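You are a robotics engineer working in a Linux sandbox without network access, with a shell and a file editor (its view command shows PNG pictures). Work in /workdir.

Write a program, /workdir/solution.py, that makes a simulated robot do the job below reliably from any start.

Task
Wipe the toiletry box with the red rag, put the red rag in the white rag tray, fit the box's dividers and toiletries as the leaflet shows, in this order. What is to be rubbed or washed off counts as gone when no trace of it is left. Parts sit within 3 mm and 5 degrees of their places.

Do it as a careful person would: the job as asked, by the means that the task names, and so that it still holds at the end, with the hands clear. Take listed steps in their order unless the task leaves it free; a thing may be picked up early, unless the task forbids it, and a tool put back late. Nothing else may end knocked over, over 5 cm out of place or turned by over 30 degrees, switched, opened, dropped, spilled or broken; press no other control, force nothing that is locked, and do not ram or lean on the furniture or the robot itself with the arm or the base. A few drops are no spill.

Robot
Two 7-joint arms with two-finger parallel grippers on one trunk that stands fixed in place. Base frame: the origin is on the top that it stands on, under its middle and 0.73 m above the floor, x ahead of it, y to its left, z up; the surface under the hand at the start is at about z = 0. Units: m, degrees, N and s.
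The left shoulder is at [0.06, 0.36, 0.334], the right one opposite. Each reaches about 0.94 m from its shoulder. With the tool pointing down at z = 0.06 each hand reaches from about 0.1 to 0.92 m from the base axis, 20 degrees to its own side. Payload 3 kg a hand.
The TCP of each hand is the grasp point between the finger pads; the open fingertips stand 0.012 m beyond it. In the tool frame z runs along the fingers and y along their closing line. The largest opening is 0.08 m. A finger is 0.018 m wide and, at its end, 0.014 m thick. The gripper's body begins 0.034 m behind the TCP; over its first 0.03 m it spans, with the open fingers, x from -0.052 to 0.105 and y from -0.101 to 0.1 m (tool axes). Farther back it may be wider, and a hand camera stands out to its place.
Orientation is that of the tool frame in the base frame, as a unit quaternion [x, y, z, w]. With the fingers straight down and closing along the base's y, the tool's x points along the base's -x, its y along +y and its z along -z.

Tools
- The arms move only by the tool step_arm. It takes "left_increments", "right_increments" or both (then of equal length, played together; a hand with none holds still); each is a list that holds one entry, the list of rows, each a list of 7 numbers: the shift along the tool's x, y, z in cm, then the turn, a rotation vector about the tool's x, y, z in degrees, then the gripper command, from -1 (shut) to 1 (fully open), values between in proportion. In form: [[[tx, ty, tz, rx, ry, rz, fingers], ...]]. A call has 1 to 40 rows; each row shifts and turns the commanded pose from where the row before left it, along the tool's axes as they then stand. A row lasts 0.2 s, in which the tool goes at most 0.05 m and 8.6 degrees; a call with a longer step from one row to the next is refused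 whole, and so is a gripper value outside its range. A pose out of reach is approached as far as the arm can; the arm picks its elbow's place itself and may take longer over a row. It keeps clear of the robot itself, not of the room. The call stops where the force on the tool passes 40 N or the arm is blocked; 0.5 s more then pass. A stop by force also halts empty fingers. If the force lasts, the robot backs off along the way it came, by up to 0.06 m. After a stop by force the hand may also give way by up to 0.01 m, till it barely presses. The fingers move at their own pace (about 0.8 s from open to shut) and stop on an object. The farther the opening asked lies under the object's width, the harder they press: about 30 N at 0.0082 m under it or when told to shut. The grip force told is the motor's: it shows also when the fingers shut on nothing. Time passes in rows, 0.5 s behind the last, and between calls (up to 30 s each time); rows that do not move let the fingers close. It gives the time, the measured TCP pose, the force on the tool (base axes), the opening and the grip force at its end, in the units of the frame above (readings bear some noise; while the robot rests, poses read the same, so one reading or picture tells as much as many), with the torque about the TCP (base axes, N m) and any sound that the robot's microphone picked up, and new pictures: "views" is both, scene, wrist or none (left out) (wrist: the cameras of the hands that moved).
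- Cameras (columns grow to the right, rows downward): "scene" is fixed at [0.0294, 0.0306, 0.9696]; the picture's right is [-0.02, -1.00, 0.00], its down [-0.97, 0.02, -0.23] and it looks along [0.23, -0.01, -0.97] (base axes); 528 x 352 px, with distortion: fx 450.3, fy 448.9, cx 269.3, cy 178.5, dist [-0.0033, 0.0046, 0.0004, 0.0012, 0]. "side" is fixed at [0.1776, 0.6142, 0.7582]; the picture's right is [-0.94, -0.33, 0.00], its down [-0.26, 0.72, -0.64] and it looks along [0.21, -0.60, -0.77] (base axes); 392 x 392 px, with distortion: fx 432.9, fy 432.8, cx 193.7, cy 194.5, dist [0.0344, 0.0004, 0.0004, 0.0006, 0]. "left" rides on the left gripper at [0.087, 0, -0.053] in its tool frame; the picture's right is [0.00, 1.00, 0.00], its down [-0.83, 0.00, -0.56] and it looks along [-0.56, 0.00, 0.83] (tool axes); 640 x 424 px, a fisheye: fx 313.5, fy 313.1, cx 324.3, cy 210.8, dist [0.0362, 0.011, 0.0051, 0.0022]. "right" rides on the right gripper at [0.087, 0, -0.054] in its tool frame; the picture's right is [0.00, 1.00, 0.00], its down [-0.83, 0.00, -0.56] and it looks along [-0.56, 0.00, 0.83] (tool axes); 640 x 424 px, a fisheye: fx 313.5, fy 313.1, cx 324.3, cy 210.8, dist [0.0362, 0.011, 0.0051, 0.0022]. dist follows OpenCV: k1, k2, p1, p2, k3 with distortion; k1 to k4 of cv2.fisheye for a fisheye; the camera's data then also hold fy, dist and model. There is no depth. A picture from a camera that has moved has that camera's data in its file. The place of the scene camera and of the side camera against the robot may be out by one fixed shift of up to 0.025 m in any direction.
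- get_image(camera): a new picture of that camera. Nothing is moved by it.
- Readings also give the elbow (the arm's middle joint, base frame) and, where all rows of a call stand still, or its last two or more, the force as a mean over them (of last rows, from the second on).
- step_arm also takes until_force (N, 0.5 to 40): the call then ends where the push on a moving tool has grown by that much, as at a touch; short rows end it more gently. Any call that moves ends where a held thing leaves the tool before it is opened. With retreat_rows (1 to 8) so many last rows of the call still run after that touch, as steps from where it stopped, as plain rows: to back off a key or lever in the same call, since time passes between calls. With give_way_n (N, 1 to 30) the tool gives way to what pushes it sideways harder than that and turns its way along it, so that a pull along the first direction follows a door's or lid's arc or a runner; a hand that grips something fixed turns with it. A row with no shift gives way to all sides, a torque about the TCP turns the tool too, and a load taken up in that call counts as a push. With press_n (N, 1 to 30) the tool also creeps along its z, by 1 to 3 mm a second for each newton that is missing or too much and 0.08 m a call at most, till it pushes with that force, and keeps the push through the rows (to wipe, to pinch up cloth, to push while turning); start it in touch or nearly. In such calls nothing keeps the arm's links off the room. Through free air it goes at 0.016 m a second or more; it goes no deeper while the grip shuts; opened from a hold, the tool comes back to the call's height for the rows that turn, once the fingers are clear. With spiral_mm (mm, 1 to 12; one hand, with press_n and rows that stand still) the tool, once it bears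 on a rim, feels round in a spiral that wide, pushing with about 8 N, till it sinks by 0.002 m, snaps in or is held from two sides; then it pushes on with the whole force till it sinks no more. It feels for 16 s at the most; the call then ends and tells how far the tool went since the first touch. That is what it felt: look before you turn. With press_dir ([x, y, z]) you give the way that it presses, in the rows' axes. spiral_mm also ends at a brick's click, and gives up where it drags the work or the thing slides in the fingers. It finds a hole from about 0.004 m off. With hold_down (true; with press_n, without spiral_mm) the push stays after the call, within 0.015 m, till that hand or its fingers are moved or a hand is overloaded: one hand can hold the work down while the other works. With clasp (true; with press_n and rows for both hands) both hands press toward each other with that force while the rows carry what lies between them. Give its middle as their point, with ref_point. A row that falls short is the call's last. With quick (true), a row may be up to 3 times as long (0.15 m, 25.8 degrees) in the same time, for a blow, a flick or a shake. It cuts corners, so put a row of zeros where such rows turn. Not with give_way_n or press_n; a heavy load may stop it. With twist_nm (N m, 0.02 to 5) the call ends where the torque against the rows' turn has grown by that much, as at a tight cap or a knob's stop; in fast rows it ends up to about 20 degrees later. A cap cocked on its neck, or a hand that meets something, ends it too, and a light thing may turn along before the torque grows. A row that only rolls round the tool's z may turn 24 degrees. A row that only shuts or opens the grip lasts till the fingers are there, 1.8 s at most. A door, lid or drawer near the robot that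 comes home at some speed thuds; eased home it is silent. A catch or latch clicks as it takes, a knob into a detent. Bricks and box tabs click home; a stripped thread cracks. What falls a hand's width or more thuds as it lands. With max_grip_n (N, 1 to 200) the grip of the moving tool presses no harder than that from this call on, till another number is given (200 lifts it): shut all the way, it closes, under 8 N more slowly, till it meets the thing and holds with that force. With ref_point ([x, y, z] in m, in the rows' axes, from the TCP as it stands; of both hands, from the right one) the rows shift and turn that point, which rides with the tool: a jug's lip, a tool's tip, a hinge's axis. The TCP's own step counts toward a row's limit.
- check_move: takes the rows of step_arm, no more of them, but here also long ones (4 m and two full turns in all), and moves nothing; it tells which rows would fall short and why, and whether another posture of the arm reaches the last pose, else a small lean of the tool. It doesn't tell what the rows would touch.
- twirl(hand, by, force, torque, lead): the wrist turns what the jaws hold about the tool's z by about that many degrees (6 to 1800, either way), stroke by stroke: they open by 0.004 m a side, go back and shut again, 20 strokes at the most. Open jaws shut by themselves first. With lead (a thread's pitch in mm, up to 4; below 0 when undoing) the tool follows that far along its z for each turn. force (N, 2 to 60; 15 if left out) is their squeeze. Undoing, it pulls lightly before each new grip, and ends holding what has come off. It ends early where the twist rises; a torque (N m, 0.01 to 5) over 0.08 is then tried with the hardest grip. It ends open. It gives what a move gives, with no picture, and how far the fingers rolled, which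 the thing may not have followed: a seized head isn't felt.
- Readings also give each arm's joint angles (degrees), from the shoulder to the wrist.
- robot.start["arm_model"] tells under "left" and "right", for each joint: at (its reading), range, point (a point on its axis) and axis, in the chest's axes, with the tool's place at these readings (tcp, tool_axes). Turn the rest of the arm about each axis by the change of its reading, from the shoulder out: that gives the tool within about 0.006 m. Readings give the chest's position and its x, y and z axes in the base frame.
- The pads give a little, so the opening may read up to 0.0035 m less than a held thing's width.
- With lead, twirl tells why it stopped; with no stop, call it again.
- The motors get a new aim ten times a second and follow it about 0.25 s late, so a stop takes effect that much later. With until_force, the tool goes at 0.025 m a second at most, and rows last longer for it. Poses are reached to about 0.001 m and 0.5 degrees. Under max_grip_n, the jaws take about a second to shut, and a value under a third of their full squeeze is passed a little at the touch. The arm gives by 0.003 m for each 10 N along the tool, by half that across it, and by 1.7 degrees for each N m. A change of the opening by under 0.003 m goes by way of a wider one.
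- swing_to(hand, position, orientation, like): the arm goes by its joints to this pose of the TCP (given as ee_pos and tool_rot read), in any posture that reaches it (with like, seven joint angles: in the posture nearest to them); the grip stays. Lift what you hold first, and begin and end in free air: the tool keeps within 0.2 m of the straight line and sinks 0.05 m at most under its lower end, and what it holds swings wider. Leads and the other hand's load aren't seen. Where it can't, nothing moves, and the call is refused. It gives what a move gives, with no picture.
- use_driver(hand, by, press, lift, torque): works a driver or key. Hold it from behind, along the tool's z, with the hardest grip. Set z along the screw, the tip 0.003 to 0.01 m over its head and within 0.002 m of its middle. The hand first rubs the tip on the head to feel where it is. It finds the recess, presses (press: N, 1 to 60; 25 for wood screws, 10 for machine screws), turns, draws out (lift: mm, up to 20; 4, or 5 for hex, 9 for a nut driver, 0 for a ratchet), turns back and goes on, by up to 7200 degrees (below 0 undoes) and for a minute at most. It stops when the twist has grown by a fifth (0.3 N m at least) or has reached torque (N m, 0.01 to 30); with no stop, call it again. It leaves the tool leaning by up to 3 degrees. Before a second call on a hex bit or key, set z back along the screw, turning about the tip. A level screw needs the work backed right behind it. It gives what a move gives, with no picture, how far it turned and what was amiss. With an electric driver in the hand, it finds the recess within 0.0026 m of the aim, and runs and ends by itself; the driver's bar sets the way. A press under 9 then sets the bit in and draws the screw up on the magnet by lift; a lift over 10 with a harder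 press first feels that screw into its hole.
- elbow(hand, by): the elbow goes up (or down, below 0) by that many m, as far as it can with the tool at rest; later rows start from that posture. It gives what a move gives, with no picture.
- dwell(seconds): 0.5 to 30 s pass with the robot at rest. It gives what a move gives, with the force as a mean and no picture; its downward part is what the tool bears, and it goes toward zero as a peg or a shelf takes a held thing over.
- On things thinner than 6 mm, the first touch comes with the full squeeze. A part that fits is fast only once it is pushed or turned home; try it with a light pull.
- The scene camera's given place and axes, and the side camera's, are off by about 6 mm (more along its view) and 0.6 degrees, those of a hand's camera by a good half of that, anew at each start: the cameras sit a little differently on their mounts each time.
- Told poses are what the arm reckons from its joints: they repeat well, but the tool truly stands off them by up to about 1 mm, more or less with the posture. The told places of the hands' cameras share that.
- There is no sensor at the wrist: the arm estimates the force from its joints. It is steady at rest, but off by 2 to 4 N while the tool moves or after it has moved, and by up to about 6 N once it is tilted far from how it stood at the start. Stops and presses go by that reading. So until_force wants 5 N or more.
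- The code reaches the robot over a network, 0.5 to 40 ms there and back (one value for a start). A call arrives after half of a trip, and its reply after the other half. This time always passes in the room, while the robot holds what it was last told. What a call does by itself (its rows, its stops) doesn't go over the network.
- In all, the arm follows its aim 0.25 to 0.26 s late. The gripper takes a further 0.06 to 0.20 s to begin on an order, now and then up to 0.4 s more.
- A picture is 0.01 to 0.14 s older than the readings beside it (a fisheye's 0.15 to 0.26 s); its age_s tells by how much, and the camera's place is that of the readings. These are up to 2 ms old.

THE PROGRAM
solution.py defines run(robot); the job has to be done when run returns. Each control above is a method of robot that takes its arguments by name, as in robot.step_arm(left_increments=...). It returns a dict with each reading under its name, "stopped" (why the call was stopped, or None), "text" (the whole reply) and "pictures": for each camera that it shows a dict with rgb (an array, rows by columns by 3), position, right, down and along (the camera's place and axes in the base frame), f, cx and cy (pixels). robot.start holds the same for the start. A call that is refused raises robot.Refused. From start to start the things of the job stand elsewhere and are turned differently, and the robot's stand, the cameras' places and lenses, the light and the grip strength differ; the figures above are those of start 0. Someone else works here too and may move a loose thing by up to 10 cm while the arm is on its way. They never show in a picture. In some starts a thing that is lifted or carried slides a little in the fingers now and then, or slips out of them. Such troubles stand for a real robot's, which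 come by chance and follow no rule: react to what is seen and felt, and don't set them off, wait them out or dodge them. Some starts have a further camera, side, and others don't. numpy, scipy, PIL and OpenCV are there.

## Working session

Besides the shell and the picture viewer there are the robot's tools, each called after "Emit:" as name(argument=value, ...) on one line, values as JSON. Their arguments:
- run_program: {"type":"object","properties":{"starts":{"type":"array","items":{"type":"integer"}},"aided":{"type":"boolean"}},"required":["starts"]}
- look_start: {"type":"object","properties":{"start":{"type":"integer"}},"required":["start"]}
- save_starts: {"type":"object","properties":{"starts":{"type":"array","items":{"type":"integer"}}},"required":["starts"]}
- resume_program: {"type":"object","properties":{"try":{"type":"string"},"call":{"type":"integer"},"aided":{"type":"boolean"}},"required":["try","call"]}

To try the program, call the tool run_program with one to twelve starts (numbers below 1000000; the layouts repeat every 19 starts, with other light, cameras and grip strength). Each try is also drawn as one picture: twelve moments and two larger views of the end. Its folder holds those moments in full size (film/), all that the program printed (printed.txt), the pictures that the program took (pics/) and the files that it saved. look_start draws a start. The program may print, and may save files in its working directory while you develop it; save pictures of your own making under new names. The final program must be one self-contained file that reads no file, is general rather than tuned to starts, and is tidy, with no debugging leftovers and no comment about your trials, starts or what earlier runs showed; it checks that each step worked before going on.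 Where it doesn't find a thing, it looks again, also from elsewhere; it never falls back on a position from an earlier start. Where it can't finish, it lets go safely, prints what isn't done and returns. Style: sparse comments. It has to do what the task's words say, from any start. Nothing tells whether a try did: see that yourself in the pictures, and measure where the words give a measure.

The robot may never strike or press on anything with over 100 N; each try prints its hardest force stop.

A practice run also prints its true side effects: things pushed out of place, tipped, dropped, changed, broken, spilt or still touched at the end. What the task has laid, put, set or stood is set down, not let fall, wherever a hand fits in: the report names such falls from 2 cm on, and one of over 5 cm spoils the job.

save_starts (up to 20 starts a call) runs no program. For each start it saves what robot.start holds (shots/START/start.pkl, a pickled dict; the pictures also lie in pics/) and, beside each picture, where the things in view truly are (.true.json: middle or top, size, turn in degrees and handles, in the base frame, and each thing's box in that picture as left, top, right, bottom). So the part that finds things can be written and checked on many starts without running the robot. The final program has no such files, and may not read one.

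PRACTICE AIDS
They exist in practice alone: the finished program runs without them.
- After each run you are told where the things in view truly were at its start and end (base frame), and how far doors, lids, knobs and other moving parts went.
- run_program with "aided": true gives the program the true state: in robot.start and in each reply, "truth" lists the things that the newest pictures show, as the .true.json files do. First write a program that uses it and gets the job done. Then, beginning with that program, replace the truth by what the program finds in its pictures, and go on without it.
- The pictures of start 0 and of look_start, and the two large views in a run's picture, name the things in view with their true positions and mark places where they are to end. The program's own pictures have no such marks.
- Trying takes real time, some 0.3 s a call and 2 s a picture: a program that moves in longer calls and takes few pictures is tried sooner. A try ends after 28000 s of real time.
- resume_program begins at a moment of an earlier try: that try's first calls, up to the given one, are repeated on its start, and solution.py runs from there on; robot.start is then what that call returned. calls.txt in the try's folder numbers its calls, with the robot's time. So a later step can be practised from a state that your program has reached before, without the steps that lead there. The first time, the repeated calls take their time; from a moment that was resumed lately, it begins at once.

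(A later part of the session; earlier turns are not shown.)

```bash
cd /workdir; cat src/a_head.py src/b_arm.py src/c_space.py
```

```text
"""Wipe the toiletry box, put the rag in its tray, then fit the dividers and the toiletries.

Lengths are in metres and angles in degrees. A hand pose is (x, y, z, yaw, pitch, roll):
at zero angles the fingers point down and the hand camera is on the robot's side.
"""
from collections import namedtuple
from contextlib import suppress
from functools import partial
from itertools import combinations, groupby

import cv2
import numpy as np
from scipy import ndimage
from scipy.spatial.transform import Rotation

X, Y, Z = np.eye(3)
CAMERA = np.array([0.087, 0.0, -0.053])
CAMERA_PITCH = 34.0


class Failure(Exception):
    pass


def wrap(angle, period=360.0):
    return (angle + period / 2) % period - period / 2


def unit(v):
    return v / np.maximum(np.linalg.norm(v, axis=-1, keepdims=True), 1e-12)


def turn(yaw):
    c, s = np.cos(np.radians(yaw)), np.sin(np.radians(yaw))
    return np.array([[c, -s, 0], [s, c, 0], [0, 0, 1]])


def heading(v):
    return np.degrees(np.arctan2(v[..., 1], v[..., 0]))


def axes(pose):
    return Rotation.from_euler('ZYX', np.asarray(pose)[..., 3:], degrees=True).as_matrix() * [-1, 1, -1]


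def pose_at(point, yaw, pitch=0.0, roll=0.0):
    return np.array([*point, yaw, pitch, roll], float)


def pose_from(point, rotation):
    return np.concatenate([point, Rotation.from_matrix(rotation * [-1, 1, -1]).as_euler('ZYX', degrees=True)], -1)


def shifted(pose, by):
    return np.concatenate([pose[..., :3] + by, pose[..., 3:]], -1)


def between(way, step, angle):
    """Poses along the waypoints, the first one left out."""
    poses = []
    for a, b in zip(way, way[1:]):
        n = max(1, np.linalg.norm(b[:3] - a[:3]) / step, np.linalg.norm(b[3:] - a[3:]) / angle)
        poses += list(np.linspace(a, b, int(np.ceil(n)) + 1)[1:])
    return np.array(poses)


class Arm:
    def __init__(self, robot, side):
        self.robot, self.side, self.state = robot, side, robot.start
        self.model = {k: np.array(v, float) for k, v in robot.start['arm_model'][side].items()}
        self.chest = np.array(robot.start['chest position'])
        self.shoulder = self.model['point'][0] + self.chest
        self.sign = 1 if side == 'left' else -1
        self.opening, self.load, self.refused = 0.08, None, []
        self.mount = np.zeros(6)
        self.table_colour = np.array([90.0, 100, 92])
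        self.angles = np.zeros(3)
        self.resync()

    def read(self, name):
        return np.array(self.state[f'{self.side}_{name}'], float)

    @property
    def position(self):
        return self.read('ee_pos')

    @property
    def rotation(self):
        return Rotation.from_quat(self.read('tool_rot')).as_matrix()

    @property
    def width(self):
        return float(self.read('gripper_width'))

    @property
    def pose(self):
        return np.concatenate([self.position, self.angles])

    @property
    def downward(self):
        return (-Z @ self.rotation).tolist()

    def resync(self):
        self.angles = self.angles + wrap(pose_from(self.position, self.rotation)[3:] - self.angles)

    def azimuth(self, points):
        return heading(np.asarray(points)[..., :2] - self.shoulder[:2])

    def unwound(self, poses):
        """The same poses with the yaw counted within the wrist's range."""
        poses = np.array(poses, float)
        middle = self.azimuth(poses) - 45 * self.sign
        poses[..., 3] = middle + wrap(poses[..., 3] - middle)
        return poses

    def joints(self, poses):
        """Joint angles with the elbow up, and their least distance from a limit."""
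        poses, m = np.atleast_2d(poses), self.model
        goal, want = poses[:, :3] - self.chest, axes(poses)
        azimuth = self.azimuth(poses[:, :3] - 0.2 * want[:, :, 2])
        q = np.tile([0.0, 0, 0, 135, 0, 55, 0], (len(poses), 1))
        q[:, 0], q[:, 6] = -self.sign * azimuth, self.sign * (poses[:, 3] - azimuth)
        free = [0, 1, 3, 4, 5, 6]
        for _ in range(18):
            rot, shift, lines = np.tile(np.eye(3), (len(q), 1, 1)), np.zeros((len(q), 3)), []
            for axis, point, angle in zip(unit(m['axis']), m['point'], (q - m['at']).T):
                lines.append((rot @ axis, rot @ point + shift))
                rot = rot @ Rotation.from_rotvec(np.radians(angle)[:, None] * axis).as_matrix()
                shift = lines[-1][1] - rot @ point
            tcp = rot @ m['tcp'] + shift
            twist = Rotation.from_matrix(want @ (rot @ m['tool_axes'].T).transpose(0, 2, 1)).as_rotvec()
            error = np.hstack([goal - tcp, 0.3 * twist])
            jac = np.stack([np.hstack([np.cross(a, tcp - p), 0.3 * a]) for a, p in lines], -1)[:, :, free]
            normal = jac.transpose(0, 2, 1) @ jac + 2e-4 * np.eye(6)
            change = np.degrees(np.linalg.solve(normal, jac.transpose(0, 2, 1) @ error[..., None])[..., 0])
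            q[:, free] += change / np.maximum(1, abs(change).max(1, keepdims=True) / 25)
        low, high = m['range'].T + [[10, 0, 0, 35, 50, 36, 10], [-10, 0, 0, 0, -50, 0, -10]]
        forearm = np.linspace(lines[3][1], lines[5][1], 8)
        from_post = np.linalg.norm(forearm[..., :2] + [0.018, 0], axis=-1).min(0)
        links = np.concatenate([forearm, np.linspace(lines[6][1], tcp, 3)[:2]])
        from_other = np.linalg.norm(links[..., :2] - self.shoulder[:2] * [1, -1], axis=-1).min(0)
        margin = np.minimum.reduce([np.minimum(q - low, high - q).min(1), (from_post - 0.105) * 300,
                                    (from_other - 0.165) * 250])
        return q, np.where(np.linalg.norm(error, axis=1) < 0.003, margin, -90)

    def was_refused(self, poses):
        return (abs(poses[:, None] - np.reshape(self.refused, (-1, 6))) < [0.02, 0.02, 0.1, 20, 7, 7]).all(2).any(1)

    def rows(self, poses):
        p, rot, rows = self.position, self.rotation, []
        for pose, new in zip(poses, axes(poses)):
            twist = Rotation.from_matrix(rot.T @ new).as_rotvec(degrees=True)
            rows.append([*(100 * rot.T @ (pose[:3] - p)), *twist, self.opening / 0.04 - 1])
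            p, rot = pose[:3], new
        return np.array(rows).tolist()

    def can_follow(self, way):
        poses = between([self.pose, *way], 0.12, 30.0)
        try:
            reply = self.robot.check_move(**{f'{self.side}_increments': [self.rows(poses)]})
        except self.robot.Refused:
            return False
        return f'{self.side} hand would fall short' not in reply['text']

    def play(self, rows, **options):
        for i in range(0, len(rows), 40):
            self.state = self.robot.step_arm(**{f'{self.side}_increments': [rows[i:i + 40]]}, **options)
            if self.state['stopped']:
                break
        return self.state['stopped']

    def rest(self, count, **options):
        return self.play([[0, 0, 0, 0, 0, 0, self.opening / 0.04 - 1]] * count, **options)

    def move(self, *way, step=0.04, rest=0, **options):
        """Goes through the poses and returns why it stopped early, if it did."""
        poses = between([self.pose, *way], step, 7.0)
        stopped = self.play(self.rows(np.vstack([poses] + [poses[-1:]] * rest)), **options)
        self.angles = poses[-1, 3:].copy()
        if np.degrees(Rotation.from_matrix(self.rotation.T @ axes(poses[-1])).magnitude()) > 1.4:
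            self.resync()
            self.angles = self.unwound(self.pose)[3:] if stopped else self.angles
        return stopped

    def settle(self, pose, within=0.0006):
        for _ in range(3):
            twist = np.degrees(Rotation.from_matrix(self.rotation.T @ axes(pose)).magnitude())
            if np.linalg.norm(self.position - pose[:3]) < within and twist < 500 * within:
                break
            self.move(pose, step=0.01)

    def set_fingers(self, opening):
        self.opening = float(np.clip(opening, 0, 0.08))
        self.rest(2)

    def lift_elbow(self):
        try:
            self.state = self.robot.swing_to(hand=self.side, position=self.position.tolist(),
                                             orientation=self.read('tool_rot').tolist(),
                                             like=self.joints(self.pose)[0][0].tolist())
        except self.robot.Refused:
            pass


def shell(low, high, pitch):
    """Points on the faces of a block."""
    lines = [np.linspace(a, b, int(np.ceil((b - a) / pitch)) + 1) for a, b in zip(low, high)]
    grid = np.stack(np.meshgrid(*lines), -1).reshape(-1, len(low))
    return grid[(np.isclose(grid, low) | np.isclose(grid, high)).any(1)]


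def tube(radius, low, high, pitch):
    around = np.linspace(0, 2 * np.pi, int(2 * np.pi * radius / pitch) + 1, endpoint=False)
    a, z = np.meshgrid(around, np.linspace(low, high, int((high - low) / pitch) + 2))
    return np.stack([radius * np.cos(a), radius * np.sin(a), z], -1).reshape(-1, 3)


HAND_BODY = np.vstack([
    shell([-0.022, -0.104, -0.06], [0.022, 0.104, -0.035], 0.015),
    shell([-0.031, -0.104, -0.11], [0.031, 0.104, -0.06], 0.025),
    shell([-0.053, -0.019, -0.083], [-0.029, 0.019, -0.046], 0.015),
    shell([0.075, -0.018, -0.09], [0.113, 0.018, -0.049], 0.015),
    shell([0.03, -0.015, -0.097], [0.075, 0.015, -0.066], 0.016),
    shell([-0.03, -0.095, -0.155], [0.03, 0.095, -0.13], 0.04),
    tube(0.05, -0.16, -0.11, 0.03),
    tube(0.065, -0.3, -0.19, 0.045),
])


def finger_points(opening):
    w = opening / 2
    finger = np.vstack([shell([-0.009, w, -0.008], [0.009, w + 0.014, 0.012], 0.007),
                        shell([-0.01, w + 0.004, -0.022], [0.01, w + 0.021, -0.009], 0.01),
                        shell([-0.011, w + 0.004, -0.035], [0.011, w + 0.026, -0.023], 0.012)])
    return np.vstack([finger, finger * [1, -1, 1]])


def carried(poses, points):
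    poses = np.atleast_2d(poses)
    return poses[:, None, :3] + points @ axes(poses).transpose(0, 2, 1)


def prism(centre, yaw, half_x, half_y, top, radius=0.0):
    return centre[0], centre[1], yaw, half_x, half_y, top, radius


def distance(points, prisms, most=0.04):
    """Signed distance from each point to the nearest of some upright prisms, up to a limit."""
    flat = points.reshape(-1, 3)
    best = np.full(len(flat), float(most))
    for x, y, yaw, half_x, half_y, top, radius in prisms:
        bound = abs(turn(yaw)[:2, :2]) @ [half_x, half_y] + radius + most
        near = np.flatnonzero((flat[:, 2] < top + most) & (abs(flat[:, 0] - x) < bound[0])
                              & (abs(flat[:, 1] - y) < bound[1]))
        local = abs((flat[near, :2] - [x, y]) @ turn(yaw)[:2, :2])
        a, b, up = local[:, 0] - half_x, local[:, 1] - half_y, flat[near, 2] - top
        side = np.hypot(np.maximum(a, 0), np.maximum(b, 0)) + np.minimum(np.maximum(a, b), 0) - radius
        gap = np.hypot(np.maximum(side, 0), np.maximum(up, 0)) + np.minimum(np.maximum(side, up), 0)
        best[near] = np.minimum(best[near], gap)
    return best.reshape(points.shape[:-1])


# The wall behind the table, the trunk and the feet of the arms.
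FIXTURES = [prism([1.178, 0], 0, 0.5, 2, 2), prism([0, 0], 0, 0, 0, 0.035, 0.053),
            prism([-0.01, 0], 0, 0.075, 0.031, 0.098), prism([-0.018, 0], 0, 0, 0, 2, 0.018),
            *(prism([0.02, y], 0, 0.04, 0, top, radius) for y in (-0.36, 0.36)
              for top, radius in ((0.1, 0.076), (0.42, 0.066))),
            *(prism([0, y], 0, 0.09, 0.097, 0.03) for y in (-0.36, 0.36))]
```

```bash
cd /workdir; cat src/d_shot.py src/e_things.py
```

```text
def ramp(value, low, high):
    return np.clip((value - low) / (high - low), 0, 1)


# Mixes of red, green and blue in which a thing stands out bright; 'any' is for edges of either sense.
CHANNELS = {'grey': [0.45, 0.4, 0.15], 'any': [0.4, 0.35, 0.25], 'white': [0.2, 0, 0.8], 'orange': [1, 0, -1],
            'green': [-1, 2, -1], 'pink': [0.8, -2, 1.2]}

# From 0 to 1, given log(red / green), log(blue / green) and the brightness against the table's.
LIKENESS = {
    'table': lambda r, b, v: (abs(r + b + 0.19) < 0.09) & (abs(r - b + 0.02) < 0.13) & (v > 0.25),
    'plywood': lambda r, b, v: ramp(v, 0.75, 1.4) * ramp(r - b, 0.12, 0.22) * ramp(r - b, 0.6, 0.45),
    'white': lambda r, b, v: ramp(v, 0.7, 1.2) * ramp(np.hypot(r, b), 0.12, 0.07),
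    'orange': lambda r, b, v: ramp(r - b, 0.38, 0.6) * ramp(b, -0.1, -0.2) * ramp(v, 0.3, 0.5),
    'green': lambda r, b, v: ramp(r + b, -0.3, -0.5) * ramp(r, -0.1, -0.2),
    'pink': lambda r, b, v: ramp(b, 0.03, 0.08) * ramp(r, 0.03, 0.08) * ramp(r - b, 0.3, 0.2),
    'red': lambda r, b, v: ramp(r, 0.07, 0.12) * ramp(abs(b + 0.035) - 0.1 * r, 0.065, 0.035) * ramp(v, 0.25, 0.4),
}


class Shot:
    """A hand camera's picture, white-balanced on the table."""

    def __init__(self, picture, arm):
        self.arm, self.pose, self.channels = arm, arm.pose, {}
        self.lens = picture['dist']
        self.focal = np.array([picture['f'], picture['fy']])
        self.centre = np.array([picture['cx'], picture['cy']])
        self.told_origin = np.array(picture['position'], float)
        frame = np.array([picture['right'], picture['down'], picture['along']]).T
        self.told_frame = Rotation.from_matrix(frame).as_matrix()
        self.place()
        self.tcp, self.tool = arm.position, arm.rotation
        self.size = np.array(picture['rgb'].shape[1::-1])
        self.open = self.unblocked(arm.width)
        self.balance(picture['rgb'].astype(np.float32))

    def place(self, nudge=np.zeros(6)):
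        mount = self.arm.mount
        self.origin = self.told_origin + self.told_frame @ mount[:3] + nudge[:3]
        self.frame = (Rotation.from_rotvec(nudge[3:]).as_matrix() @ self.told_frame
                      @ Rotation.from_rotvec(mount[3:]).as_matrix())

    def bend(self, angle):
        k, a2 = self.lens, angle * angle
        return 1 + a2 * (k[0] + a2 * (k[1] + a2 * (k[2] + a2 * k[3])))

    def project(self, points):
        local = (points - self.origin) @ self.frame
        radius = np.hypot(local[..., 0], local[..., 1]) + 1e-12
        angle = np.arctan2(radius, local[..., 2])
        return local[..., :2] * (angle * self.bend(angle) / radius)[..., None] * self.focal + self.centre

    def rays(self, pixels):
        flat = (pixels - self.centre) / self.focal
        angle = radius = np.linalg.norm(flat, axis=-1, keepdims=True) + 1e-12
        for _ in range(8):
            angle = radius / self.bend(angle)
        return np.concatenate([flat / radius * np.sin(angle), np.cos(angle)], -1) @ self.frame.T

    def on_level(self, pixels, height):
        rays = self.rays(pixels)
        return self.origin + rays * ((height - self.origin[2]) / np.minimum(rays[..., 2], -1e-3))[..., None]

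    def pick(self, image, pixels, mode=cv2.INTER_LINEAR):
        flat = np.clip(pixels.reshape(-1, 2), -99, 2000).astype(np.float32)
        padded = np.vstack([flat, np.zeros((-len(flat) % 1024, 2), np.float32)]).reshape(-1, 1024, 2)
        values = cv2.remap(np.asarray(image, np.float32), padded, None, mode)
        return values.reshape(-1, *image.shape[2:])[:len(flat)].reshape(*pixels.shape[:-1], *image.shape[2:])

    def sample(self, image, points):
        return self.pick(image, self.project(points))

    def sees(self, points):
        return self.sample(self.open, points) > 0.99

    def outline(self, points, grow=0):
        mask = np.zeros(self.size[::-1], np.uint8)
        hull = cv2.convexHull(np.int32(np.clip(self.project(points), -3000, 3000)))
        cv2.fillConvexPoly(mask, hull, 1)
        if grow:
            cv2.polylines(mask, [hull], True, 1, 2 * grow)
        return mask > 0

    def unblocked(self, width):
        free = np.zeros(self.size[::-1], bool)
        free[3:-3, 3:-3] = True
        fingers = finger_points(width)
        for side in (fingers[fingers[:, 1] > 0], fingers[fingers[:, 1] < 0]):
            for part in (side[side[:, 2] > -0.015], side[side[:, 2] < -0.007]):
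                free &= ~self.outline(self.tcp + part @ self.tool.T, 7)
        columns, rows = np.meshgrid(np.arange(self.size[0]), np.arange(self.size[1]))
        u, v = (columns - self.centre[0]) / self.focal[0], (rows - self.centre[1]) / self.focal[1]
        return free & (v < 0.6 - 0.17 * u * u) & (np.hypot(u, v) < 1.14)

    def balance(self, rgb):
        smooth = cv2.GaussianBlur(rgb, (0, 0), 1.2) + 4
        pixels = np.stack(np.meshgrid(np.arange(0, self.size[0], 4), np.arange(0, self.size[1], 4)), -1).reshape(-1, 2)
        ground = self.on_level(pixels, 0)
        colours = smooth[pixels[:, 1], pixels[:, 0]]
        tint = np.log(colours[:, ::2] / colours[:, 1:2])
        table = (self.open[pixels[:, 1], pixels[:, 0]] & (abs(ground[:, 0] - 0.25) < 0.3) & (abs(ground[:, 1]) < 0.6)
                 & (tint.sum(1) < -0.11) & (tint.min(1) > -0.3) & (tint.max(1) < 0.05) & (colours[:, 1] > 35))
        if table.sum() > 200:
            self.arm.table_colour = np.median(colours[table], 0)
        gain = np.float32([90, 100, 92] / self.arm.table_colour)
        self.rgb, smooth = rgb * gain, smooth * gain
        self.light = smooth[..., 1] / 100
        self.red, self.blue = np.log(smooth[..., 0] / smooth[..., 1]), np.log(smooth[..., 2] / smooth[..., 1])

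    def channel(self, name):
        if name not in self.channels:
            self.channels[name] = cv2.GaussianBlur(self.rgb @ np.float32(CHANNELS[name]), (0, 0), 0.6)
        return self.channels[name]

    def likeness(self, name):
        return np.float32(LIKENESS[name](self.red, self.blue, self.light))


def line(a, b, count):
    return np.array(a, float) + np.outer((np.arange(count) + 0.5) / count, np.subtract(b, a))


def ring(radius, count=24):
    a = np.linspace(0, 2 * np.pi, count, endpoint=False)
    return radius * np.stack([np.cos(a), np.sin(a), 0 * a], -1)


def frame_of(half_x, half_y, pitch=0.003):
    return shell([-half_x, -half_y], [half_x, half_y], pitch)


def edge(a, b, inward, count, channel='grey'):
    """Samples of a straight edge: points, tangents, ways to the bright side, channel."""
    return line(a, b, count), np.tile(unit(np.subtract(b, a)), (count, 1)), np.tile(inward, (count, 1)), channel


def cylinder_outline(eye, radius, low, high, channel, ends=(True, True)):
    out = ring(1, 36)
    facing = out @ eye > radius
    edges = []
    for wanted, height, arc in zip(ends, (low, high), (facing == (eye[2] > low), facing != (eye[2] > high))):
        if wanted:
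            edges.append((out[arc] * radius + Z * height, np.cross(Z, out[arc]), -out[arc], channel))
    away = np.hypot(*eye[:2])
    if away > 2 * radius:
        for side in (-1, 1):
            n = turn(side * np.degrees(np.arccos(radius / away))) @ [*eye[:2] / away, 0]
            edges.append(edge(n * radius + Z * low, n * radius + Z * high, -n, int((high - low) / 0.0025), channel))
    return edges


class Grip(namedtuple('Grip', 'twist pitch height offset width merit')):
    def pose(self, position, yaw):
        return pose_at(position + turn(yaw + self.twist) @ [-self.offset, 0, self.height], yaw + self.twist, self.pitch)


class Thing:
    """A rigid thing with its origin under its middle.

    Blocks are (low corner, high corner); holds are (twist, height, offset toward the camera, width, merit).
    """
    PITCH_COST = 0.08
    is_round = False
    foot = drop = 0.0
    # How far it may come to hang lower if it slides in the fingers.
    SAG = 0.035
    yaws = [0]
    least_score = 0.5
    symmetry = 15

    def __init__(self, name):
        self.name, self.position, self.rotation = name, None, np.eye(3)

    def put(self, position, yaw=0.0):
        self.position, self.rotation = np.array(position, float), turn(yaw)

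    @property
    def yaw(self):
        return heading(self.rotation[:, 0])

    @property
    def top(self):
        return self.world(self.surface())[:, 2].max()

    def world(self, points):
        return self.position + np.asarray(points) @ self.rotation.T

    def local(self, points):
        return (points - self.position) @ self.rotation

    def surface(self):
        if self.is_round:
            return np.vstack([tube(high[0], low[2], high[2], 0.01) for low, high in self.blocks])
        return np.vstack([shell(low, high, 0.01) for low, high in self.blocks])

    def prisms(self):
        if self.rotation[2, 2] < 0.98:
            points = self.world(self.surface())
            centre, (a, b), yaw = cv2.minAreaRect(np.float32(points[:, :2]))
            return [prism(centre, yaw, a / 2, b / 2, points[:, 2].max())]
        parts = []
        for low, high in np.array(self.blocks):
            half, top = (high - low) / 2, self.position[2] + high[2]
            size = (0, 0, top, half[0]) if self.is_round else (half[0], half[1], top)
            parts.append(prism(self.world((low + high) / 2), self.yaw, *size))
        return parts

    def grips(self):
        own = [prism([0, 0], 0, *((0, 0, high[2], high[0]) if self.is_round else high)) for _, high in self.blocks]
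        grips = [Grip(twist, pitch, height, offset, width, merit - self.PITCH_COST * abs(pitch - 8))
                 for twist, height, offset, width, merit in self.holds for pitch in (0, 10, -10, 20, -20, 32, 44)]
        return [g for g in grips if distance(carried(g.pose(0 * Z, 0), HAND_BODY), own).min() > 0.0015]

    def hides(self, points, eye):
        blocks, start = np.array(self.blocks), self.local(points)[:, None]
        ray = self.local(eye) - start
        ray = np.where(abs(ray) < 1e-9, 1e-9, ray)
        a, b = (blocks[:, 0] + 2e-4 - start) / ray, (blocks[:, 1] - 2e-4 - start) / ray
        enter, leave = np.minimum(a, b).max(-1), np.maximum(a, b).min(-1)
        return ((enter < leave) & (leave > 0) & (enter < 1)).any(1)


def column(half, low, high):
    return [-half, -half, low], [half, half, high]


class Box(Thing):
    """x runs along the box and +y points at its tall wall."""
    L, W, INNER_L, INNER_W, SLOT_END = 0.115, 0.075, 0.103, 0.063, 0.066
    FLOOR, RIM, TALL, SLOT_X, SLOT_HALF = 0.006, 0.05, 0.08, 0.03435, 0.0036
    blocks = [([-L, -W, 0], [L, -INNER_W, RIM]), ([-L, INNER_W, 0], [L, W, RIM]), ([-L, SLOT_END, 0], [L, W, TALL]),
              ([-L, -W, 0], [-INNER_L, W, RIM]), ([INNER_L, -W, 0], [L, W, RIM])]
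    yaws = range(0, 360, 3)
    symmetry = 360
    least_score = 0.35

    def pattern(self):
        low_rim = frame_of(0.109, 0.069)
        beside = np.vstack([frame_of(0.123, 0.083), frame_of(0.095, 0.055)])
        return [('plywood', self.RIM, low_rim[low_rim[:, 1] < 0.055], 0.7),
                ('plywood', self.RIM, beside[beside[:, 1] < 0.04], -0.6),
                ('plywood', self.TALL, line([-0.113, 0.0705], [0.113, 0.0705], 70), 0.3),
                ('plywood', self.TALL, line([-0.113, 0.083], [0.113, 0.083], 70), -0.2)]

    def edges(self, eye, fine):
        L, W, l, w, wall, rim, tall = self.L, self.W, self.INNER_L, self.INNER_W, self.SLOT_END, self.RIM, self.TALL
        floor, slot, half = self.FLOOR, self.SLOT_X, self.SLOT_HALF
        edges = [edge([-L, -W, rim], [L, -W, rim], Y, 36), edge([-L, W, tall], [L, W, tall], -Y, 30),
                 edge([-L, wall, tall], [L, wall, tall], Y, 30)]
        edges += [edge([s * L, -W, rim], [s * L, w, rim], -s * X, 24) for s in (-1, 1)]
        for a, b in ((0.003 - l, -slot - 0.006), (0.006 - slot, slot - 0.006), (slot + 0.006, l - 0.003)):
            edges.append(edge([a, -w, rim], [b, -w, rim], -Y, 8))
            if fine:
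                edges.append(edge([a, wall, rim], [b, wall, rim], -Y, 6))
                edges += [edge([a, s * w, floor], [b, s * w, floor], -s * Y, 4) for s in (-1, 1)]
        for s, t in ((-1, -1), (-1, 1), (1, -1), (1, 1)):
            edges.append(edge([s * l, t * 0.006, rim], [s * l, t * 0.06, rim], s * X, 8))
            if fine:
                edges.append(edge([s * l, t * 0.007, floor], [s * l, t * 0.06, floor], -s * X, 4))
                if t * (eye[1] - t * half) > -0.004:
                    edges.append(edge([s * l, t * half, floor + 0.004], [s * l, t * half, rim - 0.003], t * Y, 5))
                for u in (-1, 1):
                    x = t * slot + u * half
                    if u * (eye[0] - x) > -0.004:
                        edges.append(edge([x, s * w, floor + 0.004], [x, s * w, rim - 0.003], u * X, 5))
        return edges


class Divider(Thing):
    HEIGHT, HALF = 0.044, 0.003
    foot = 0.008
    yaws = range(0, 180, 3)
    least_score = 0.3
    symmetry = 180
    width, height = 2 * HALF, HEIGHT
    PITCH_COST, SAG = 0.3, 0.07
    holds = [(0, height, offset, 0.006, merit - 400 * abs(offset))
             for height, merit in ((0.029, 0), (0.033, -4), (0.038, -14), (0.042, -25))
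             for offset in (0, 0.014, -0.014, 0.03, -0.03)]

    def __init__(self, name, length):
        super().__init__(name)
        self.reach, self.is_short, self.tries = length / 2, length < 0.17, 0
        self.drop = 0.0 if self.is_short else 0.01
        self.blocks = [([-self.reach, -self.HALF, 0], [self.reach, self.HALF, self.HEIGHT])]

    def pattern(self):
        def strip(a, b, y=0.0):
            return line([a, y], [b, y], int((b - a) / 0.002))

        top, r = self.foot + self.HEIGHT, self.reach
        return [('plywood', top, strip(-r, r), 0.6),
                ('plywood', top, np.vstack([strip(-r, 0.02 - r), strip(r - 0.02, r)]), 0.4),
                ('plywood', top, np.vstack([strip(-r, r, 0.01), strip(-r, r, -0.01)]), -0.7),
                ('plywood', top, np.vstack([strip(-r - 0.025, -r - 0.004), strip(r + 0.004, r + 0.025)]), -0.8)]

    def edges(self, eye, fine):
        r, h, top = self.reach, self.HALF, self.HEIGHT
        # From close by, the hand's shadow can make it darker than what lies behind it.
        close = eye[2] < top + 0.14
        sense, edges = 'any' if close else 'grey', []
        for s in (-1, 1):
            edges += [edge([s * 0.006, t * h, top], [s * (r - 0.002), t * h, top], -t * Y, 16, sense) for t in (-1, 1)]
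            edges.append(edge([s * r, -h / 2, top], [s * r, h / 2, top], -s * X, 4, sense))
            if self.is_short and (close or fine) and s * eye[0] > -0.02:
                edges.append(edge([s * 0.0036, -h / 2, top], [s * 0.0036, h / 2, top], s * X, 3))
            if close and s * eye[0] > r + 0.008 and abs(eye[1]) < h:
                edges += [edge([s * r, t * h, 0.002], [s * r, t * h, top - 0.002], -t * Y, 6, sense) for t in (-1, 1)]
                edges.append(edge([s * r, -h / 2, 0], [s * r, h / 2, 0], Z, 4, sense))
        return edges


class Balm(Thing):
    is_round, width, height = True, 0.046, 0.068
    blocks = [column(0.023, 0, 0.068)]
    holds = [(0, 0.0605, 0, 0.046, 0), (0, 0.064, 0, 0.046, -1.5)]

    def pattern(self):
        disc = np.vstack([ring(0.018), ring(0.01, 12)])
        return [('orange', 0.068, disc, 0.6), ('orange', 0.048, disc, 0.4), ('orange', 0.068, ring(0.031), -0.5)]

    def edges(self, eye, fine):
        return (cylinder_outline(eye, 0.0227, 0.054, 0.0665, 'orange', (False, True))
                + cylinder_outline(eye, 0.0221, 0.0438, 0.047, 'orange', (True, False)))


class Lotion(Thing):
    is_round, width, height = True, 0.038, 0.11
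    blocks = [column(0.019, 0, 0.086), column(0.011, 0.086, 0.11)]
    holds = [(0, 0.078, 0, 0.038, 0), (0, 0.081, 0, 0.038, -1.5), (0, 0.104, 0, 0.022, -12)]

    def pattern(self):
        return [('green', 0.074, ring(0.0155), 0.65), ('white', 0.11, ring(0.006, 12), 0.35),
                ('green', 0.074, ring(0.03), -0.3)]

    def edges(self, eye, fine):
        return (cylinder_outline(eye, 0.0107, 0.0915, 0.109, 'white')
                + cylinder_outline(eye, 0.0185, 0.059, 0.08, 'green'))


class Toner(Thing):
    width, height = 0.035, 0.138
    blocks = [column(0.0175, 0, 0.1045), column(0.0105, 0.1045, 0.118), column(0.0077, 0.118, 0.138)]
    holds = [(0, 0.088, -0.003, 0.035, 0), (0, 0.1055, 0, 0.035, -5),
             *((twist, 0.1195, 0, 0.021, -10) for twist in range(0, 90, 15))]
    yaws = range(0, 90, 15)
    symmetry = 90

    def pattern(self):
        return [('pink', 0.1, frame_of(0.014, 0.014), 0.45), ('pink', 0.06, frame_of(0.015, 0.015), 0.3),
                ('white', 0.136, ring(0.004, 8), 0.25), ('pink', 0.1, frame_of(0.023, 0.023), -0.3)]

    def edges(self, eye, fine):
        half, top = 0.0171, 0.102
        edges = cylinder_outline(eye, 0.0072, 0.125, 0.1375, 'white', (False, True))
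        for n in ring(1, 4):
            t = np.cross(Z, n)
            if (n @ eye > half) != (eye[2] > top):
                edges.append(edge(n * half - t * 0.013 + Z * top, n * half + t * 0.013 + Z * top, -n, 10, 'pink'))
            if (n @ eye > half) != (t @ eye > half):
                corner = (n + t) * 0.01635
                edges.append(edge(corner + Z * 0.045, corner + Z * 0.098, -unit(n + t), 10, 'pink'))
        return edges


class Tray(Thing):
    L, W, RIM = 0.09, 0.07, 0.025
    blocks = [([-L, -W, 0], [L, W, 0.004]), ([-L, -W, 0], [L, 0.006 - W, RIM]), ([-L, W - 0.006, 0], [L, W, RIM]),
              ([-L, -W, 0], [0.006 - L, W, RIM]), ([L - 0.006, -W, 0], [L, W, RIM])]
    yaws = range(0, 180, 3)
    symmetry = 180
    least_score = 0.45

    def pattern(self):
        return [('white', 0.022, frame_of(0.083, 0.063), 0.6), ('white', 0.01, frame_of(0.07, 0.05), 0.1),
                ('white', 0.022, frame_of(0.098, 0.078), -0.3), ('table', 0.022, frame_of(0.098, 0.078), 0.3)]

    def edges(self, eye, fine):
        x, y, z = self.L, self.W, self.RIM
        return [e for s in (-1, 1) for e in (edge([-0.07, s * y, z], [0.07, s * y, z], -s * Y, 16, 'white'),
                                             edge([s * x, -0.05, z], [s * x, 0.05, z], -s * X, 12, 'white'))]
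```

```bash
cd /workdir; cat src/f_find.py src/g_scene.py
```

```text
class Grid:
    def __init__(self, low, high, pitch):
        self.pitch = pitch
        lines = [np.arange(a, b, pitch) for a, b in zip(low, high)]
        self.points = np.stack([*np.meshgrid(*lines, indexing='ij'), np.zeros([len(v) for v in lines])], -1)

    def view(self, shots, likeness, height):
        """The mean likeness of a level plane, over the pictures that show each spot."""
        total, count = 0, 0.05
        for shot in shots:
            pixels = shot.project(self.points + Z * height)
            seen = shot.pick(shot.open, pixels)
            total, count = total + seen * shot.pick(shot.likeness(likeness), pixels), count + seen
        return np.float32(total / count)

    def kernel(self, points, yaw):
        cells = points[:, :2] @ turn(yaw)[:2, :2].T / self.pitch
        half = int(abs(cells).max()) + 2
        kernel = np.zeros((2 * half + 1, 2 * half + 1), np.float32)
        base = np.floor(cells).astype(int)
        for corner in ((0, 0), (0, 1), (1, 0), (1, 1)):
            np.add.at(kernel, tuple((base + corner + half).T), (1 - abs(cells - base - corner)).prod(1))
        return kernel / len(points)


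TABLE = Grid([-0.04, -0.5], [0.66, 0.6], 0.003)


def candidates(thing, shots, allowed, lift=0.0, count=8):
    """The best places for the thing's pattern, as (score, position, yaw)."""
    pattern = thing.pattern()
    views = {key: TABLE.view(shots, key[0], key[1] + lift) for key in {layer[:2] for layer in pattern}}
    scores = np.array([sum(weight * cv2.filter2D(views[likeness, height], -1, TABLE.kernel(points, yaw))
                           for likeness, height, points, weight in pattern) for yaw in thing.yaws])
    best, found = np.where(allowed, scores.max(0), -1), []
    while len(found) < count and best.max() > thing.least_score:
        cell = np.unravel_index(best.argmax(), best.shape)
        point = TABLE.points[cell]
        found.append((best[cell], point + Z * (thing.foot + lift), thing.yaws[scores[:, cell[0], cell[1]].argmax()]))
        best[np.linalg.norm(TABLE.points - point, axis=-1) < 0.025] = -1
    return found


def observe(thing, shot, reach, others):
    """Finds the thing's edges within so many pixels of where they should be.

    Gives the model points, the pixels, the edge normals and the number of points that should show.
    """
    parts = [e for e in thing.edges(thing.local(shot.origin), reach < 3.5) if len(e[0])]
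    model, tangent, inward = (np.vstack([e[i] for e in parts]) for i in range(3))
    channels = np.concatenate([[e[3]] * len(e[0]) for e in parts])
    points = thing.world(model)
    pixels = shot.project(points)
    along = unit(shot.project(thing.world(model + 1e-4 * tangent)) - pixels)
    normal = along[:, ::-1] * [1, -1]
    normal *= np.sign(((shot.project(thing.world(model + 1e-4 * inward)) - pixels) * normal).sum(1))[:, None]
    shown = shot.sees(points)
    for other in [*others, *([thing] if isinstance(thing, Box) else [])]:
        shown &= ~other.hides(points, shot.origin)

    steps = np.arange(-reach - 1, reach + 1.01, 0.25)
    patch = (pixels[:, None, None] + normal[:, None, None] * steps[:, None, None]
             + along[:, None, None] * np.array([[-1.5], [0], [1.5]]))
    profile = np.zeros(patch.shape[:2])
    for name in set(channels):
        profile[channels == name] = shot.pick(shot.channel(name), patch[channels == name], cv2.INTER_CUBIC).mean(-1)
    slope, steps, rows = profile[:, 4:] - profile[:, :-4], steps[2:-2], np.arange(len(model))
    slope = np.where((channels == 'any')[:, None], abs(slope), slope)
    k = (slope * np.exp(-0.5 * (steps / reach) ** 2))[:, 1:-1].argmax(1) + 1
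    for _ in range(3):
        here = slope[rows, k]
        k = np.clip(k + (slope[rows, k + 1] > here) - (slope[rows, k - 1] > here), 1, len(steps) - 2)
    before, peak, after = slope[rows, k - 1], slope[rows, k], slope[rows, k + 1]
    offset = steps[k] + 0.25 * np.clip(0.5 * (before - after) / np.minimum(before - 2 * peak + after, -1e-6), -1, 1)
    good = shown & (peak > np.maximum(2.5, 0.05 * profile[rows, k + 2])) & (abs(offset) < reach)
    # Bright things look a little larger than they are.
    return model[good], (pixels + normal * (offset[:, None] + 0.2))[good], normal[good], shown.sum()


def misfit(thing, shot, seen):
    model, pixels, normal, _ = seen
    return ((shot.project(thing.world(model)) - pixels) * normal).sum(1)


def descend(residuals, x, scale):
    """Robust Gauss-Newton steps; x has a prior of zero mean and unit spread."""
    base = residuals(x)
    jac = np.stack([(residuals(x + 1e-3 * e) - base) / 1e-3 for e in np.eye(len(x))], -1)
    step = np.zeros(len(x))
    for _ in range(6):
        weight = 1 / (1 + ((base + jac @ step) / scale) ** 2) / 0.6 ** 2
        step = -np.linalg.solve(jac.T * weight @ jac + np.eye(len(x)), jac.T * weight @ base + x)
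    return x + step


def spread(x=0.0, y=0.0, z=0.0, roll=0.0, pitch=0.0, yaw=0.0):
    return np.array([x, y, z, *np.radians([roll, pitch, yaw])])


def fit(thing, shots, freedom, reaches=(6, 4, 2.5, 1.5, 1.5), others=(), pivot=np.zeros(3)):
    """Moves the thing onto its edges. Gives the share of them that agree, and their number."""
    centre, rotation, free = thing.world(pivot), thing.rotation, np.flatnonzero(freedom)

    def residuals(x):
        change = np.zeros(6)
        change[free] = x * freedom[free]
        thing.rotation = rotation @ Rotation.from_rotvec(change[3:]).as_matrix()
        thing.position = centre + rotation @ change[:3] - thing.rotation @ pivot
        return np.concatenate([misfit(thing, shot, s) for shot, s in zip(shots, seen)])

    x = np.zeros(len(free))
    for reach in reaches:
        seen = [observe(thing, shot, reach, others) for shot in shots]
        x = descend(residuals, x, reach / 4)
        errors = residuals(x)
    agree = int((abs(errors) < 0.8).sum())
    return agree / max(1, sum(s[3] for s in seen)), agree


def calibrate(box, shots, others=()):
    """Finds how the hand cameras sit on their mounts from several views of the box."""
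    arms = list({shot.arm.side: shot.arm for shot in shots}.values())
    position, yaw = box.position.copy(), box.yaw
    mount, play = spread(0.003, 0.003, 0.004, 0.4, 0.4, 0.4), spread(0.0005, 0.0005, 0.0005, 0.08, 0.08, 0.08)

    def residuals(x):
        box.put(position + x[:3] * [0.02, 0.02, 0.0006], yaw + 5 * x[3])
        values = x[4:].reshape(-1, 6)
        for arm, value in zip(arms, values):
            arm.mount = value * mount
        for shot, value in zip(shots, values[len(arms):]):
            shot.place(value * play)
        return np.concatenate([misfit(box, shot, s) for shot, s in zip(shots, seen)])

    x = np.zeros(4 + 6 * (len(arms) + len(shots)))
    for shot in shots:
        shot.arm.mount = np.zeros(6)
        shot.place()
    for reach in (10, 7, 5, 4, 2.5, 1.5, 1.5):
        seen = [observe(box, shot, reach, others) for shot in shots]
        x = descend(residuals, x, reach / 4)
        residuals(x)
    return [(abs(misfit(box, shot, s)) < 0.8).sum() / max(s[3], 1) for shot, s in zip(shots, seen)]



DUSTY_FLOOR = Grid([-0.0755, -0.0375], [0.076, 0.038], 0.001).points + Z * Box.FLOOR


def speckle(box, shot):
    """The fine pattern on the box's floor, without the wood's grain, which runs lengthwise."""
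    light = np.log(shot.sample(shot.channel('any'), box.world(DUSTY_FLOOR)) + 4)
    return np.clip(ndimage.gaussian_filter(light, 0.7) - ndimage.gaussian_filter(light, (2.5, 0.7)), -0.03, 0.03)


def grain(shot):
    """Stripes, outlines and cross edges, each freed of the lighting."""
    light, slopes = np.log(shot.channel('any') + 6), []
    for blur, order, window in (((1.5, 0.8), (0, 1), (4, 2.5)), ((1.2, 2.5), (1, 0), (12, 3))):
        slope = ndimage.gaussian_filter(light, blur, order=order)
        slopes.append(slope / (np.sqrt(ndimage.gaussian_filter(slope ** 2, window)) + 0.012))
    return np.dstack([slopes[0], abs(slopes[0]), abs(slopes[1])])


class Seat:
    """How a divider sat in the fingers when it was taken, and how its upper edge looked then."""
    DROPS = np.arange(-0.005, 0.0255, 0.001)
    PIVOTS = np.r_[-39:-12:3, -12:13, 15:40:3]

    def __init__(self, part, shot):
        self.part, self.shot, self.position, self.rotation = part, shot, part.position, part.rotation
        self.tcp, eye = part.local(shot.tcp), part.local(shot.origin)
        side = np.sign(eye[0] - self.tcp[0])
        x = eye[0] - side * np.tan(np.linspace(-0.3, 1.25, 120)) * (eye[2] - part.HEIGHT)
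        grid = np.meshgrid(x[abs(x) < part.reach + 0.003], np.linspace(-0.0036, 0.0036, 25), [part.HEIGHT])
        points = np.stack(grid, -1).reshape(-1, 3)
        self.points = points[shot.project(part.world(points))[:, 1] > 3] - self.tcp
        x, y = side * self.points[:, 0], abs(self.points[:, 1] + self.tcp[1])
        self.weights = np.stack([y < 0.0022, x > 0.014, y < 0.0018], -1)
        self.look = self.features(grain(shot), self.points)

    def features(self, image, points):
        values = self.shot.sample(image, self.position + (points + self.tcp) @ self.rotation.T)
        values = (values - (values * self.weights).sum(-2, keepdims=True) / self.weights.sum(0)) * self.weights
        return unit(values.reshape(*values.shape[:-2], -1))

    def update(self, shot):
        """Puts the divider where it now hangs, and tells whether it is still held well."""
        image, part = grain(shot), self.part

        def match(pivot, bend):
            points = Rotation.from_euler('yz', [pivot, bend], degrees=True).apply(self.points)
            return self.features(image, points - Z * self.DROPS[:, None, None]) @ self.look

        scores = np.max([[match(pivot, bend) for pivot in self.PIVOTS] for bend in (-0.4, -0.2, 0, 0.2, 0.4)], 0)
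        i, j = np.unravel_index(scores.argmax(), scores.shape)
        still = abs(self.DROPS) + abs(np.radians(self.PIVOTS))[:, None] * part.reach < 0.0026
        pivot, drop = (self.PIVOTS[i], self.DROPS[j]) if scores.max() > scores[still].max() + 0.02 else (0, 0)
        rotation = shot.tool @ self.shot.tool.T @ self.rotation
        part.rotation = rotation @ Rotation.from_euler('y', pivot, degrees=True).as_matrix()
        part.position = shot.tcp - rotation[:, 2] * drop - part.rotation @ self.tcp
        return scores.max() > 0.42 and abs(pivot) < 4 and drop < 0.0065

class Clutter:
    """How high unknown things can be, given where the bare table has been seen."""
    PITCH, LEVELS = 0.01, 29

    def __init__(self):
        self.grid = Grid([-0.1, -0.75], [0.72, 0.7], self.PITCH).points
        self.heights = (np.arange(self.LEVELS) + 0.3) * self.PITCH
        self.voxels = self.grid[:, :, None] + self.heights[:, None] * Z
        self.solid = np.ones(self.voxels.shape[:3], bool)
        self.solid[self.grid[:, 0, 0] < 0.45, :, 17:] = False
        self.solid[(self.grid[:, :, 0] < 0.155) & (abs(self.grid[:, :, 1]) < 0.5)] = False
        self.field = None

    def carve(self, shot):
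        bare = cv2.erode(np.uint8(shot.likeness('table') * shot.open), np.ones((4, 4), np.uint8))
        self.solid[self.solid] = shot.sample(bare, self.voxels[self.solid]) < 0.5
        self.field = None

    def vacate(self, prisms):
        self.solid[distance(self.grid, prisms) < 0.013] = False
        self.field = None

    def shape(self):
        x = self.grid[:, :, 0]
        ground = ndimage.binary_opening(self.solid[:, :, 0], np.ones((2, 2)))
        standing = np.cumprod(self.solid, 2).astype(bool) & ground[:, :, None]
        # Toward the wall stand leaflets, which are hollow and lean back.
        front = np.where(ground & (x > 0.45), x, 9).min(0)
        leaning = self.solid & (self.heights < (1.8 * (x - front) + 0.035)[:, :, None])
        return np.where((x > 0.45)[:, :, None], leaning, standing)

    def distance(self, points):
        if self.field is None:
            solid = np.pad(self.shape(), ((0, 0), (0, 0), (0, 6)))
            self.field = (ndimage.distance_transform_edt(~solid) - ndimage.distance_transform_edt(solid)
                          + np.where(solid, 0.5, -0.5)) * self.PITCH
        cells = (points - self.voxels[0, 0, 0]) / self.PITCH
        return ndimage.map_coordinates(self.field, np.moveaxis(cells, -1, 0), order=1, mode='nearest')


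class Rag:
    name, foot = 'rag', 0.0
    HANGING = tube(0.07, -0.1, -0.04, 0.03)

    def __init__(self):
        self.position = self.cells = None

    def find(self, shots):
        red = TABLE.view(shots, 'red', 0.015) > 0.35
        red = ndimage.binary_opening(ndimage.binary_fill_holes(ndimage.binary_closing(red, np.ones((6, 6)))),
                                     np.ones((4, 4)))
        labels, count = ndimage.label(red)
        areas = ndimage.sum(red, labels, range(1, count + 1)) * TABLE.pitch ** 2
        if count == 0 or areas.max() < 0.002:
            return False
        mask = labels == areas.argmax() + 1
        self.cells, self.depth = TABLE.points[mask], ndimage.distance_transform_edt(mask)[mask] * TABLE.pitch
        self.position = self.cells.mean(0)
        return True

    def prisms(self):
        return [prism(cell, 0, 0, 0, 0.03, 0.012) for cell in self.cells[::23]]


class Scene:
    def __init__(self):
        self.box, self.tray, self.rag = Box('toiletry box'), Tray('rag tray'), Rag()
        self.long = Divider('long divider', 0.211)
        self.shorts = [Divider('first short divider', 0.131), Divider('second short divider', 0.131)]
        self.toiletries = [Balm('balm pot'), Lotion('lotion bottle'), Toner('toner bottle')]
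        self.parts = [*self.shorts, self.long, *self.toiletries]
        self.clutter, self.dust, self.holder = Clutter(), None, {}
        # Where the fitted parts sit, in the box's frame.
        self.fitted = {}

    def solids(self, *skip):
        return [t for t in (self.box, self.tray, *self.parts) if t.position is not None and t not in skip]

    def gap(self, points, skip=(), table=True):
        prisms = [*FIXTURES, *self.holder.values(), *(p for thing in self.solids(*skip) for p in thing.prisms())]
        gap = np.minimum(distance(points, prisms), self.clutter.distance(points))
        return np.minimum(gap, points[..., 2] + 0.012) if table else gap

    def clearance(self, poses, opening, skip=()):
        return self.gap(carried(poses, np.vstack([HAND_BODY, finger_points(opening)])), skip).min(1)

    def in_box(self, point):
        return bool((abs(self.box.local(point)[:2]) < [Box.L, Box.W]).all())

    def in_view(self, thing, shot):
        points = thing.world(thing.surface())
        return shot.sees(points[points[:, 2] > points[:, 2].max() - 0.02]).mean() > 0.9

    def follow_box(self):
        for part, (position, rotation) in self.fitted.items():
            part.position, part.rotation = self.box.world(position), self.box.rotation @ rotation

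    def refine(self, thing, shots, error=0.006):
        """Fits the thing from where it is believed to be, and tells how well it fits."""
        nearest = min(np.linalg.norm(shot.origin - thing.position - Z * thing.blocks[-1][1][2]) for shot in shots)
        reaches = np.maximum(np.array([1, 0.6, 0.35, 0, 0]) * min(error * 315 / nearest, 16), [4, 4, 2.5, 1.5, 1.5])
        freedom = spread(0.01, 0.01, 0.0008, yaw=0 if thing.is_round else 10)
        if thing is self.box:
            freedom = spread(0.01, 0.01, 0.0012, 0.15, 0.15, 10)
        elif isinstance(thing, Divider) and nearest < 0.14:
            freedom[0] = 0
        others = [t for t in self.solids(thing, self.tray) if not (thing in self.fitted and isinstance(t, Divider)
                                                                   and isinstance(thing, Divider))]
        share, count = fit(thing, shots, freedom, reaches, others)
        return share * min(1, count / (90 if thing is self.box else 22))

    def confirm(self, thing, shots, good=0.45, error=0.006):
        """Whether the thing still stands where it is believed to; if so, its place is made more exact."""
        before = thing.position, thing.rotation
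        if self.refine(thing, shots, error) > good and np.linalg.norm(thing.position - before[0]) < error + 0.001:
            return self.found(thing)
        thing.position, thing.rotation = before
        return False

    def locate(self, thing, shots, within=np.inf):
        """Finds a thing that stands on the table, first where it was and then all around."""
        if thing is self.rag:
            return thing.find(shots) and self.found(thing)
        if thing.position is not None and self.confirm(thing, shots, 0.62):
            return True
        before = thing.position, thing.rotation
        good = 0.55 if isinstance(thing, (Box, Divider)) else 0.5
        taken = [prism(t.position, t.yaw, t.L, t.W, 1) if t is self.box else p
                 for t in self.solids(thing, self.tray) for p in t.prisms()[:1]
                 if type(t) is type(thing) or (t is self.box and thing not in self.toiletries)]
        allowed = distance(TABLE.points, taken) > 0.012
        if before[0] is not None:
            allowed &= np.linalg.norm(TABLE.points - before[0], axis=-1) < within
        ranked = []
        for score, position, yaw in candidates(thing, shots, allowed):
            for start in thing.yaws if isinstance(thing, Toner) else [yaw]:
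                thing.put(position + Z * Box.FLOOR * (thing in self.toiletries and self.in_box(position)), start)
                quality = self.refine(thing, shots)
                if quality > good:
                    ranked.append((score + quality, thing.position, thing.rotation))
        thing.position, thing.rotation = max(ranked, key=lambda r: r[0])[1:] if ranked else before
        return bool(ranked) and self.found(thing)

    def found(self, thing):
        footprint = [prism(thing.position, thing.yaw, Box.L, Box.W, 1)] if thing is self.box else thing.prisms()
        if thing.foot:
            self.holder[thing] = prism(thing.position, thing.yaw, 0.05, 0.022, 0.02)
        self.clutter.vacate([*footprint, *self.holder.values()])
        if thing is self.box:
            self.follow_box()
        return True
```

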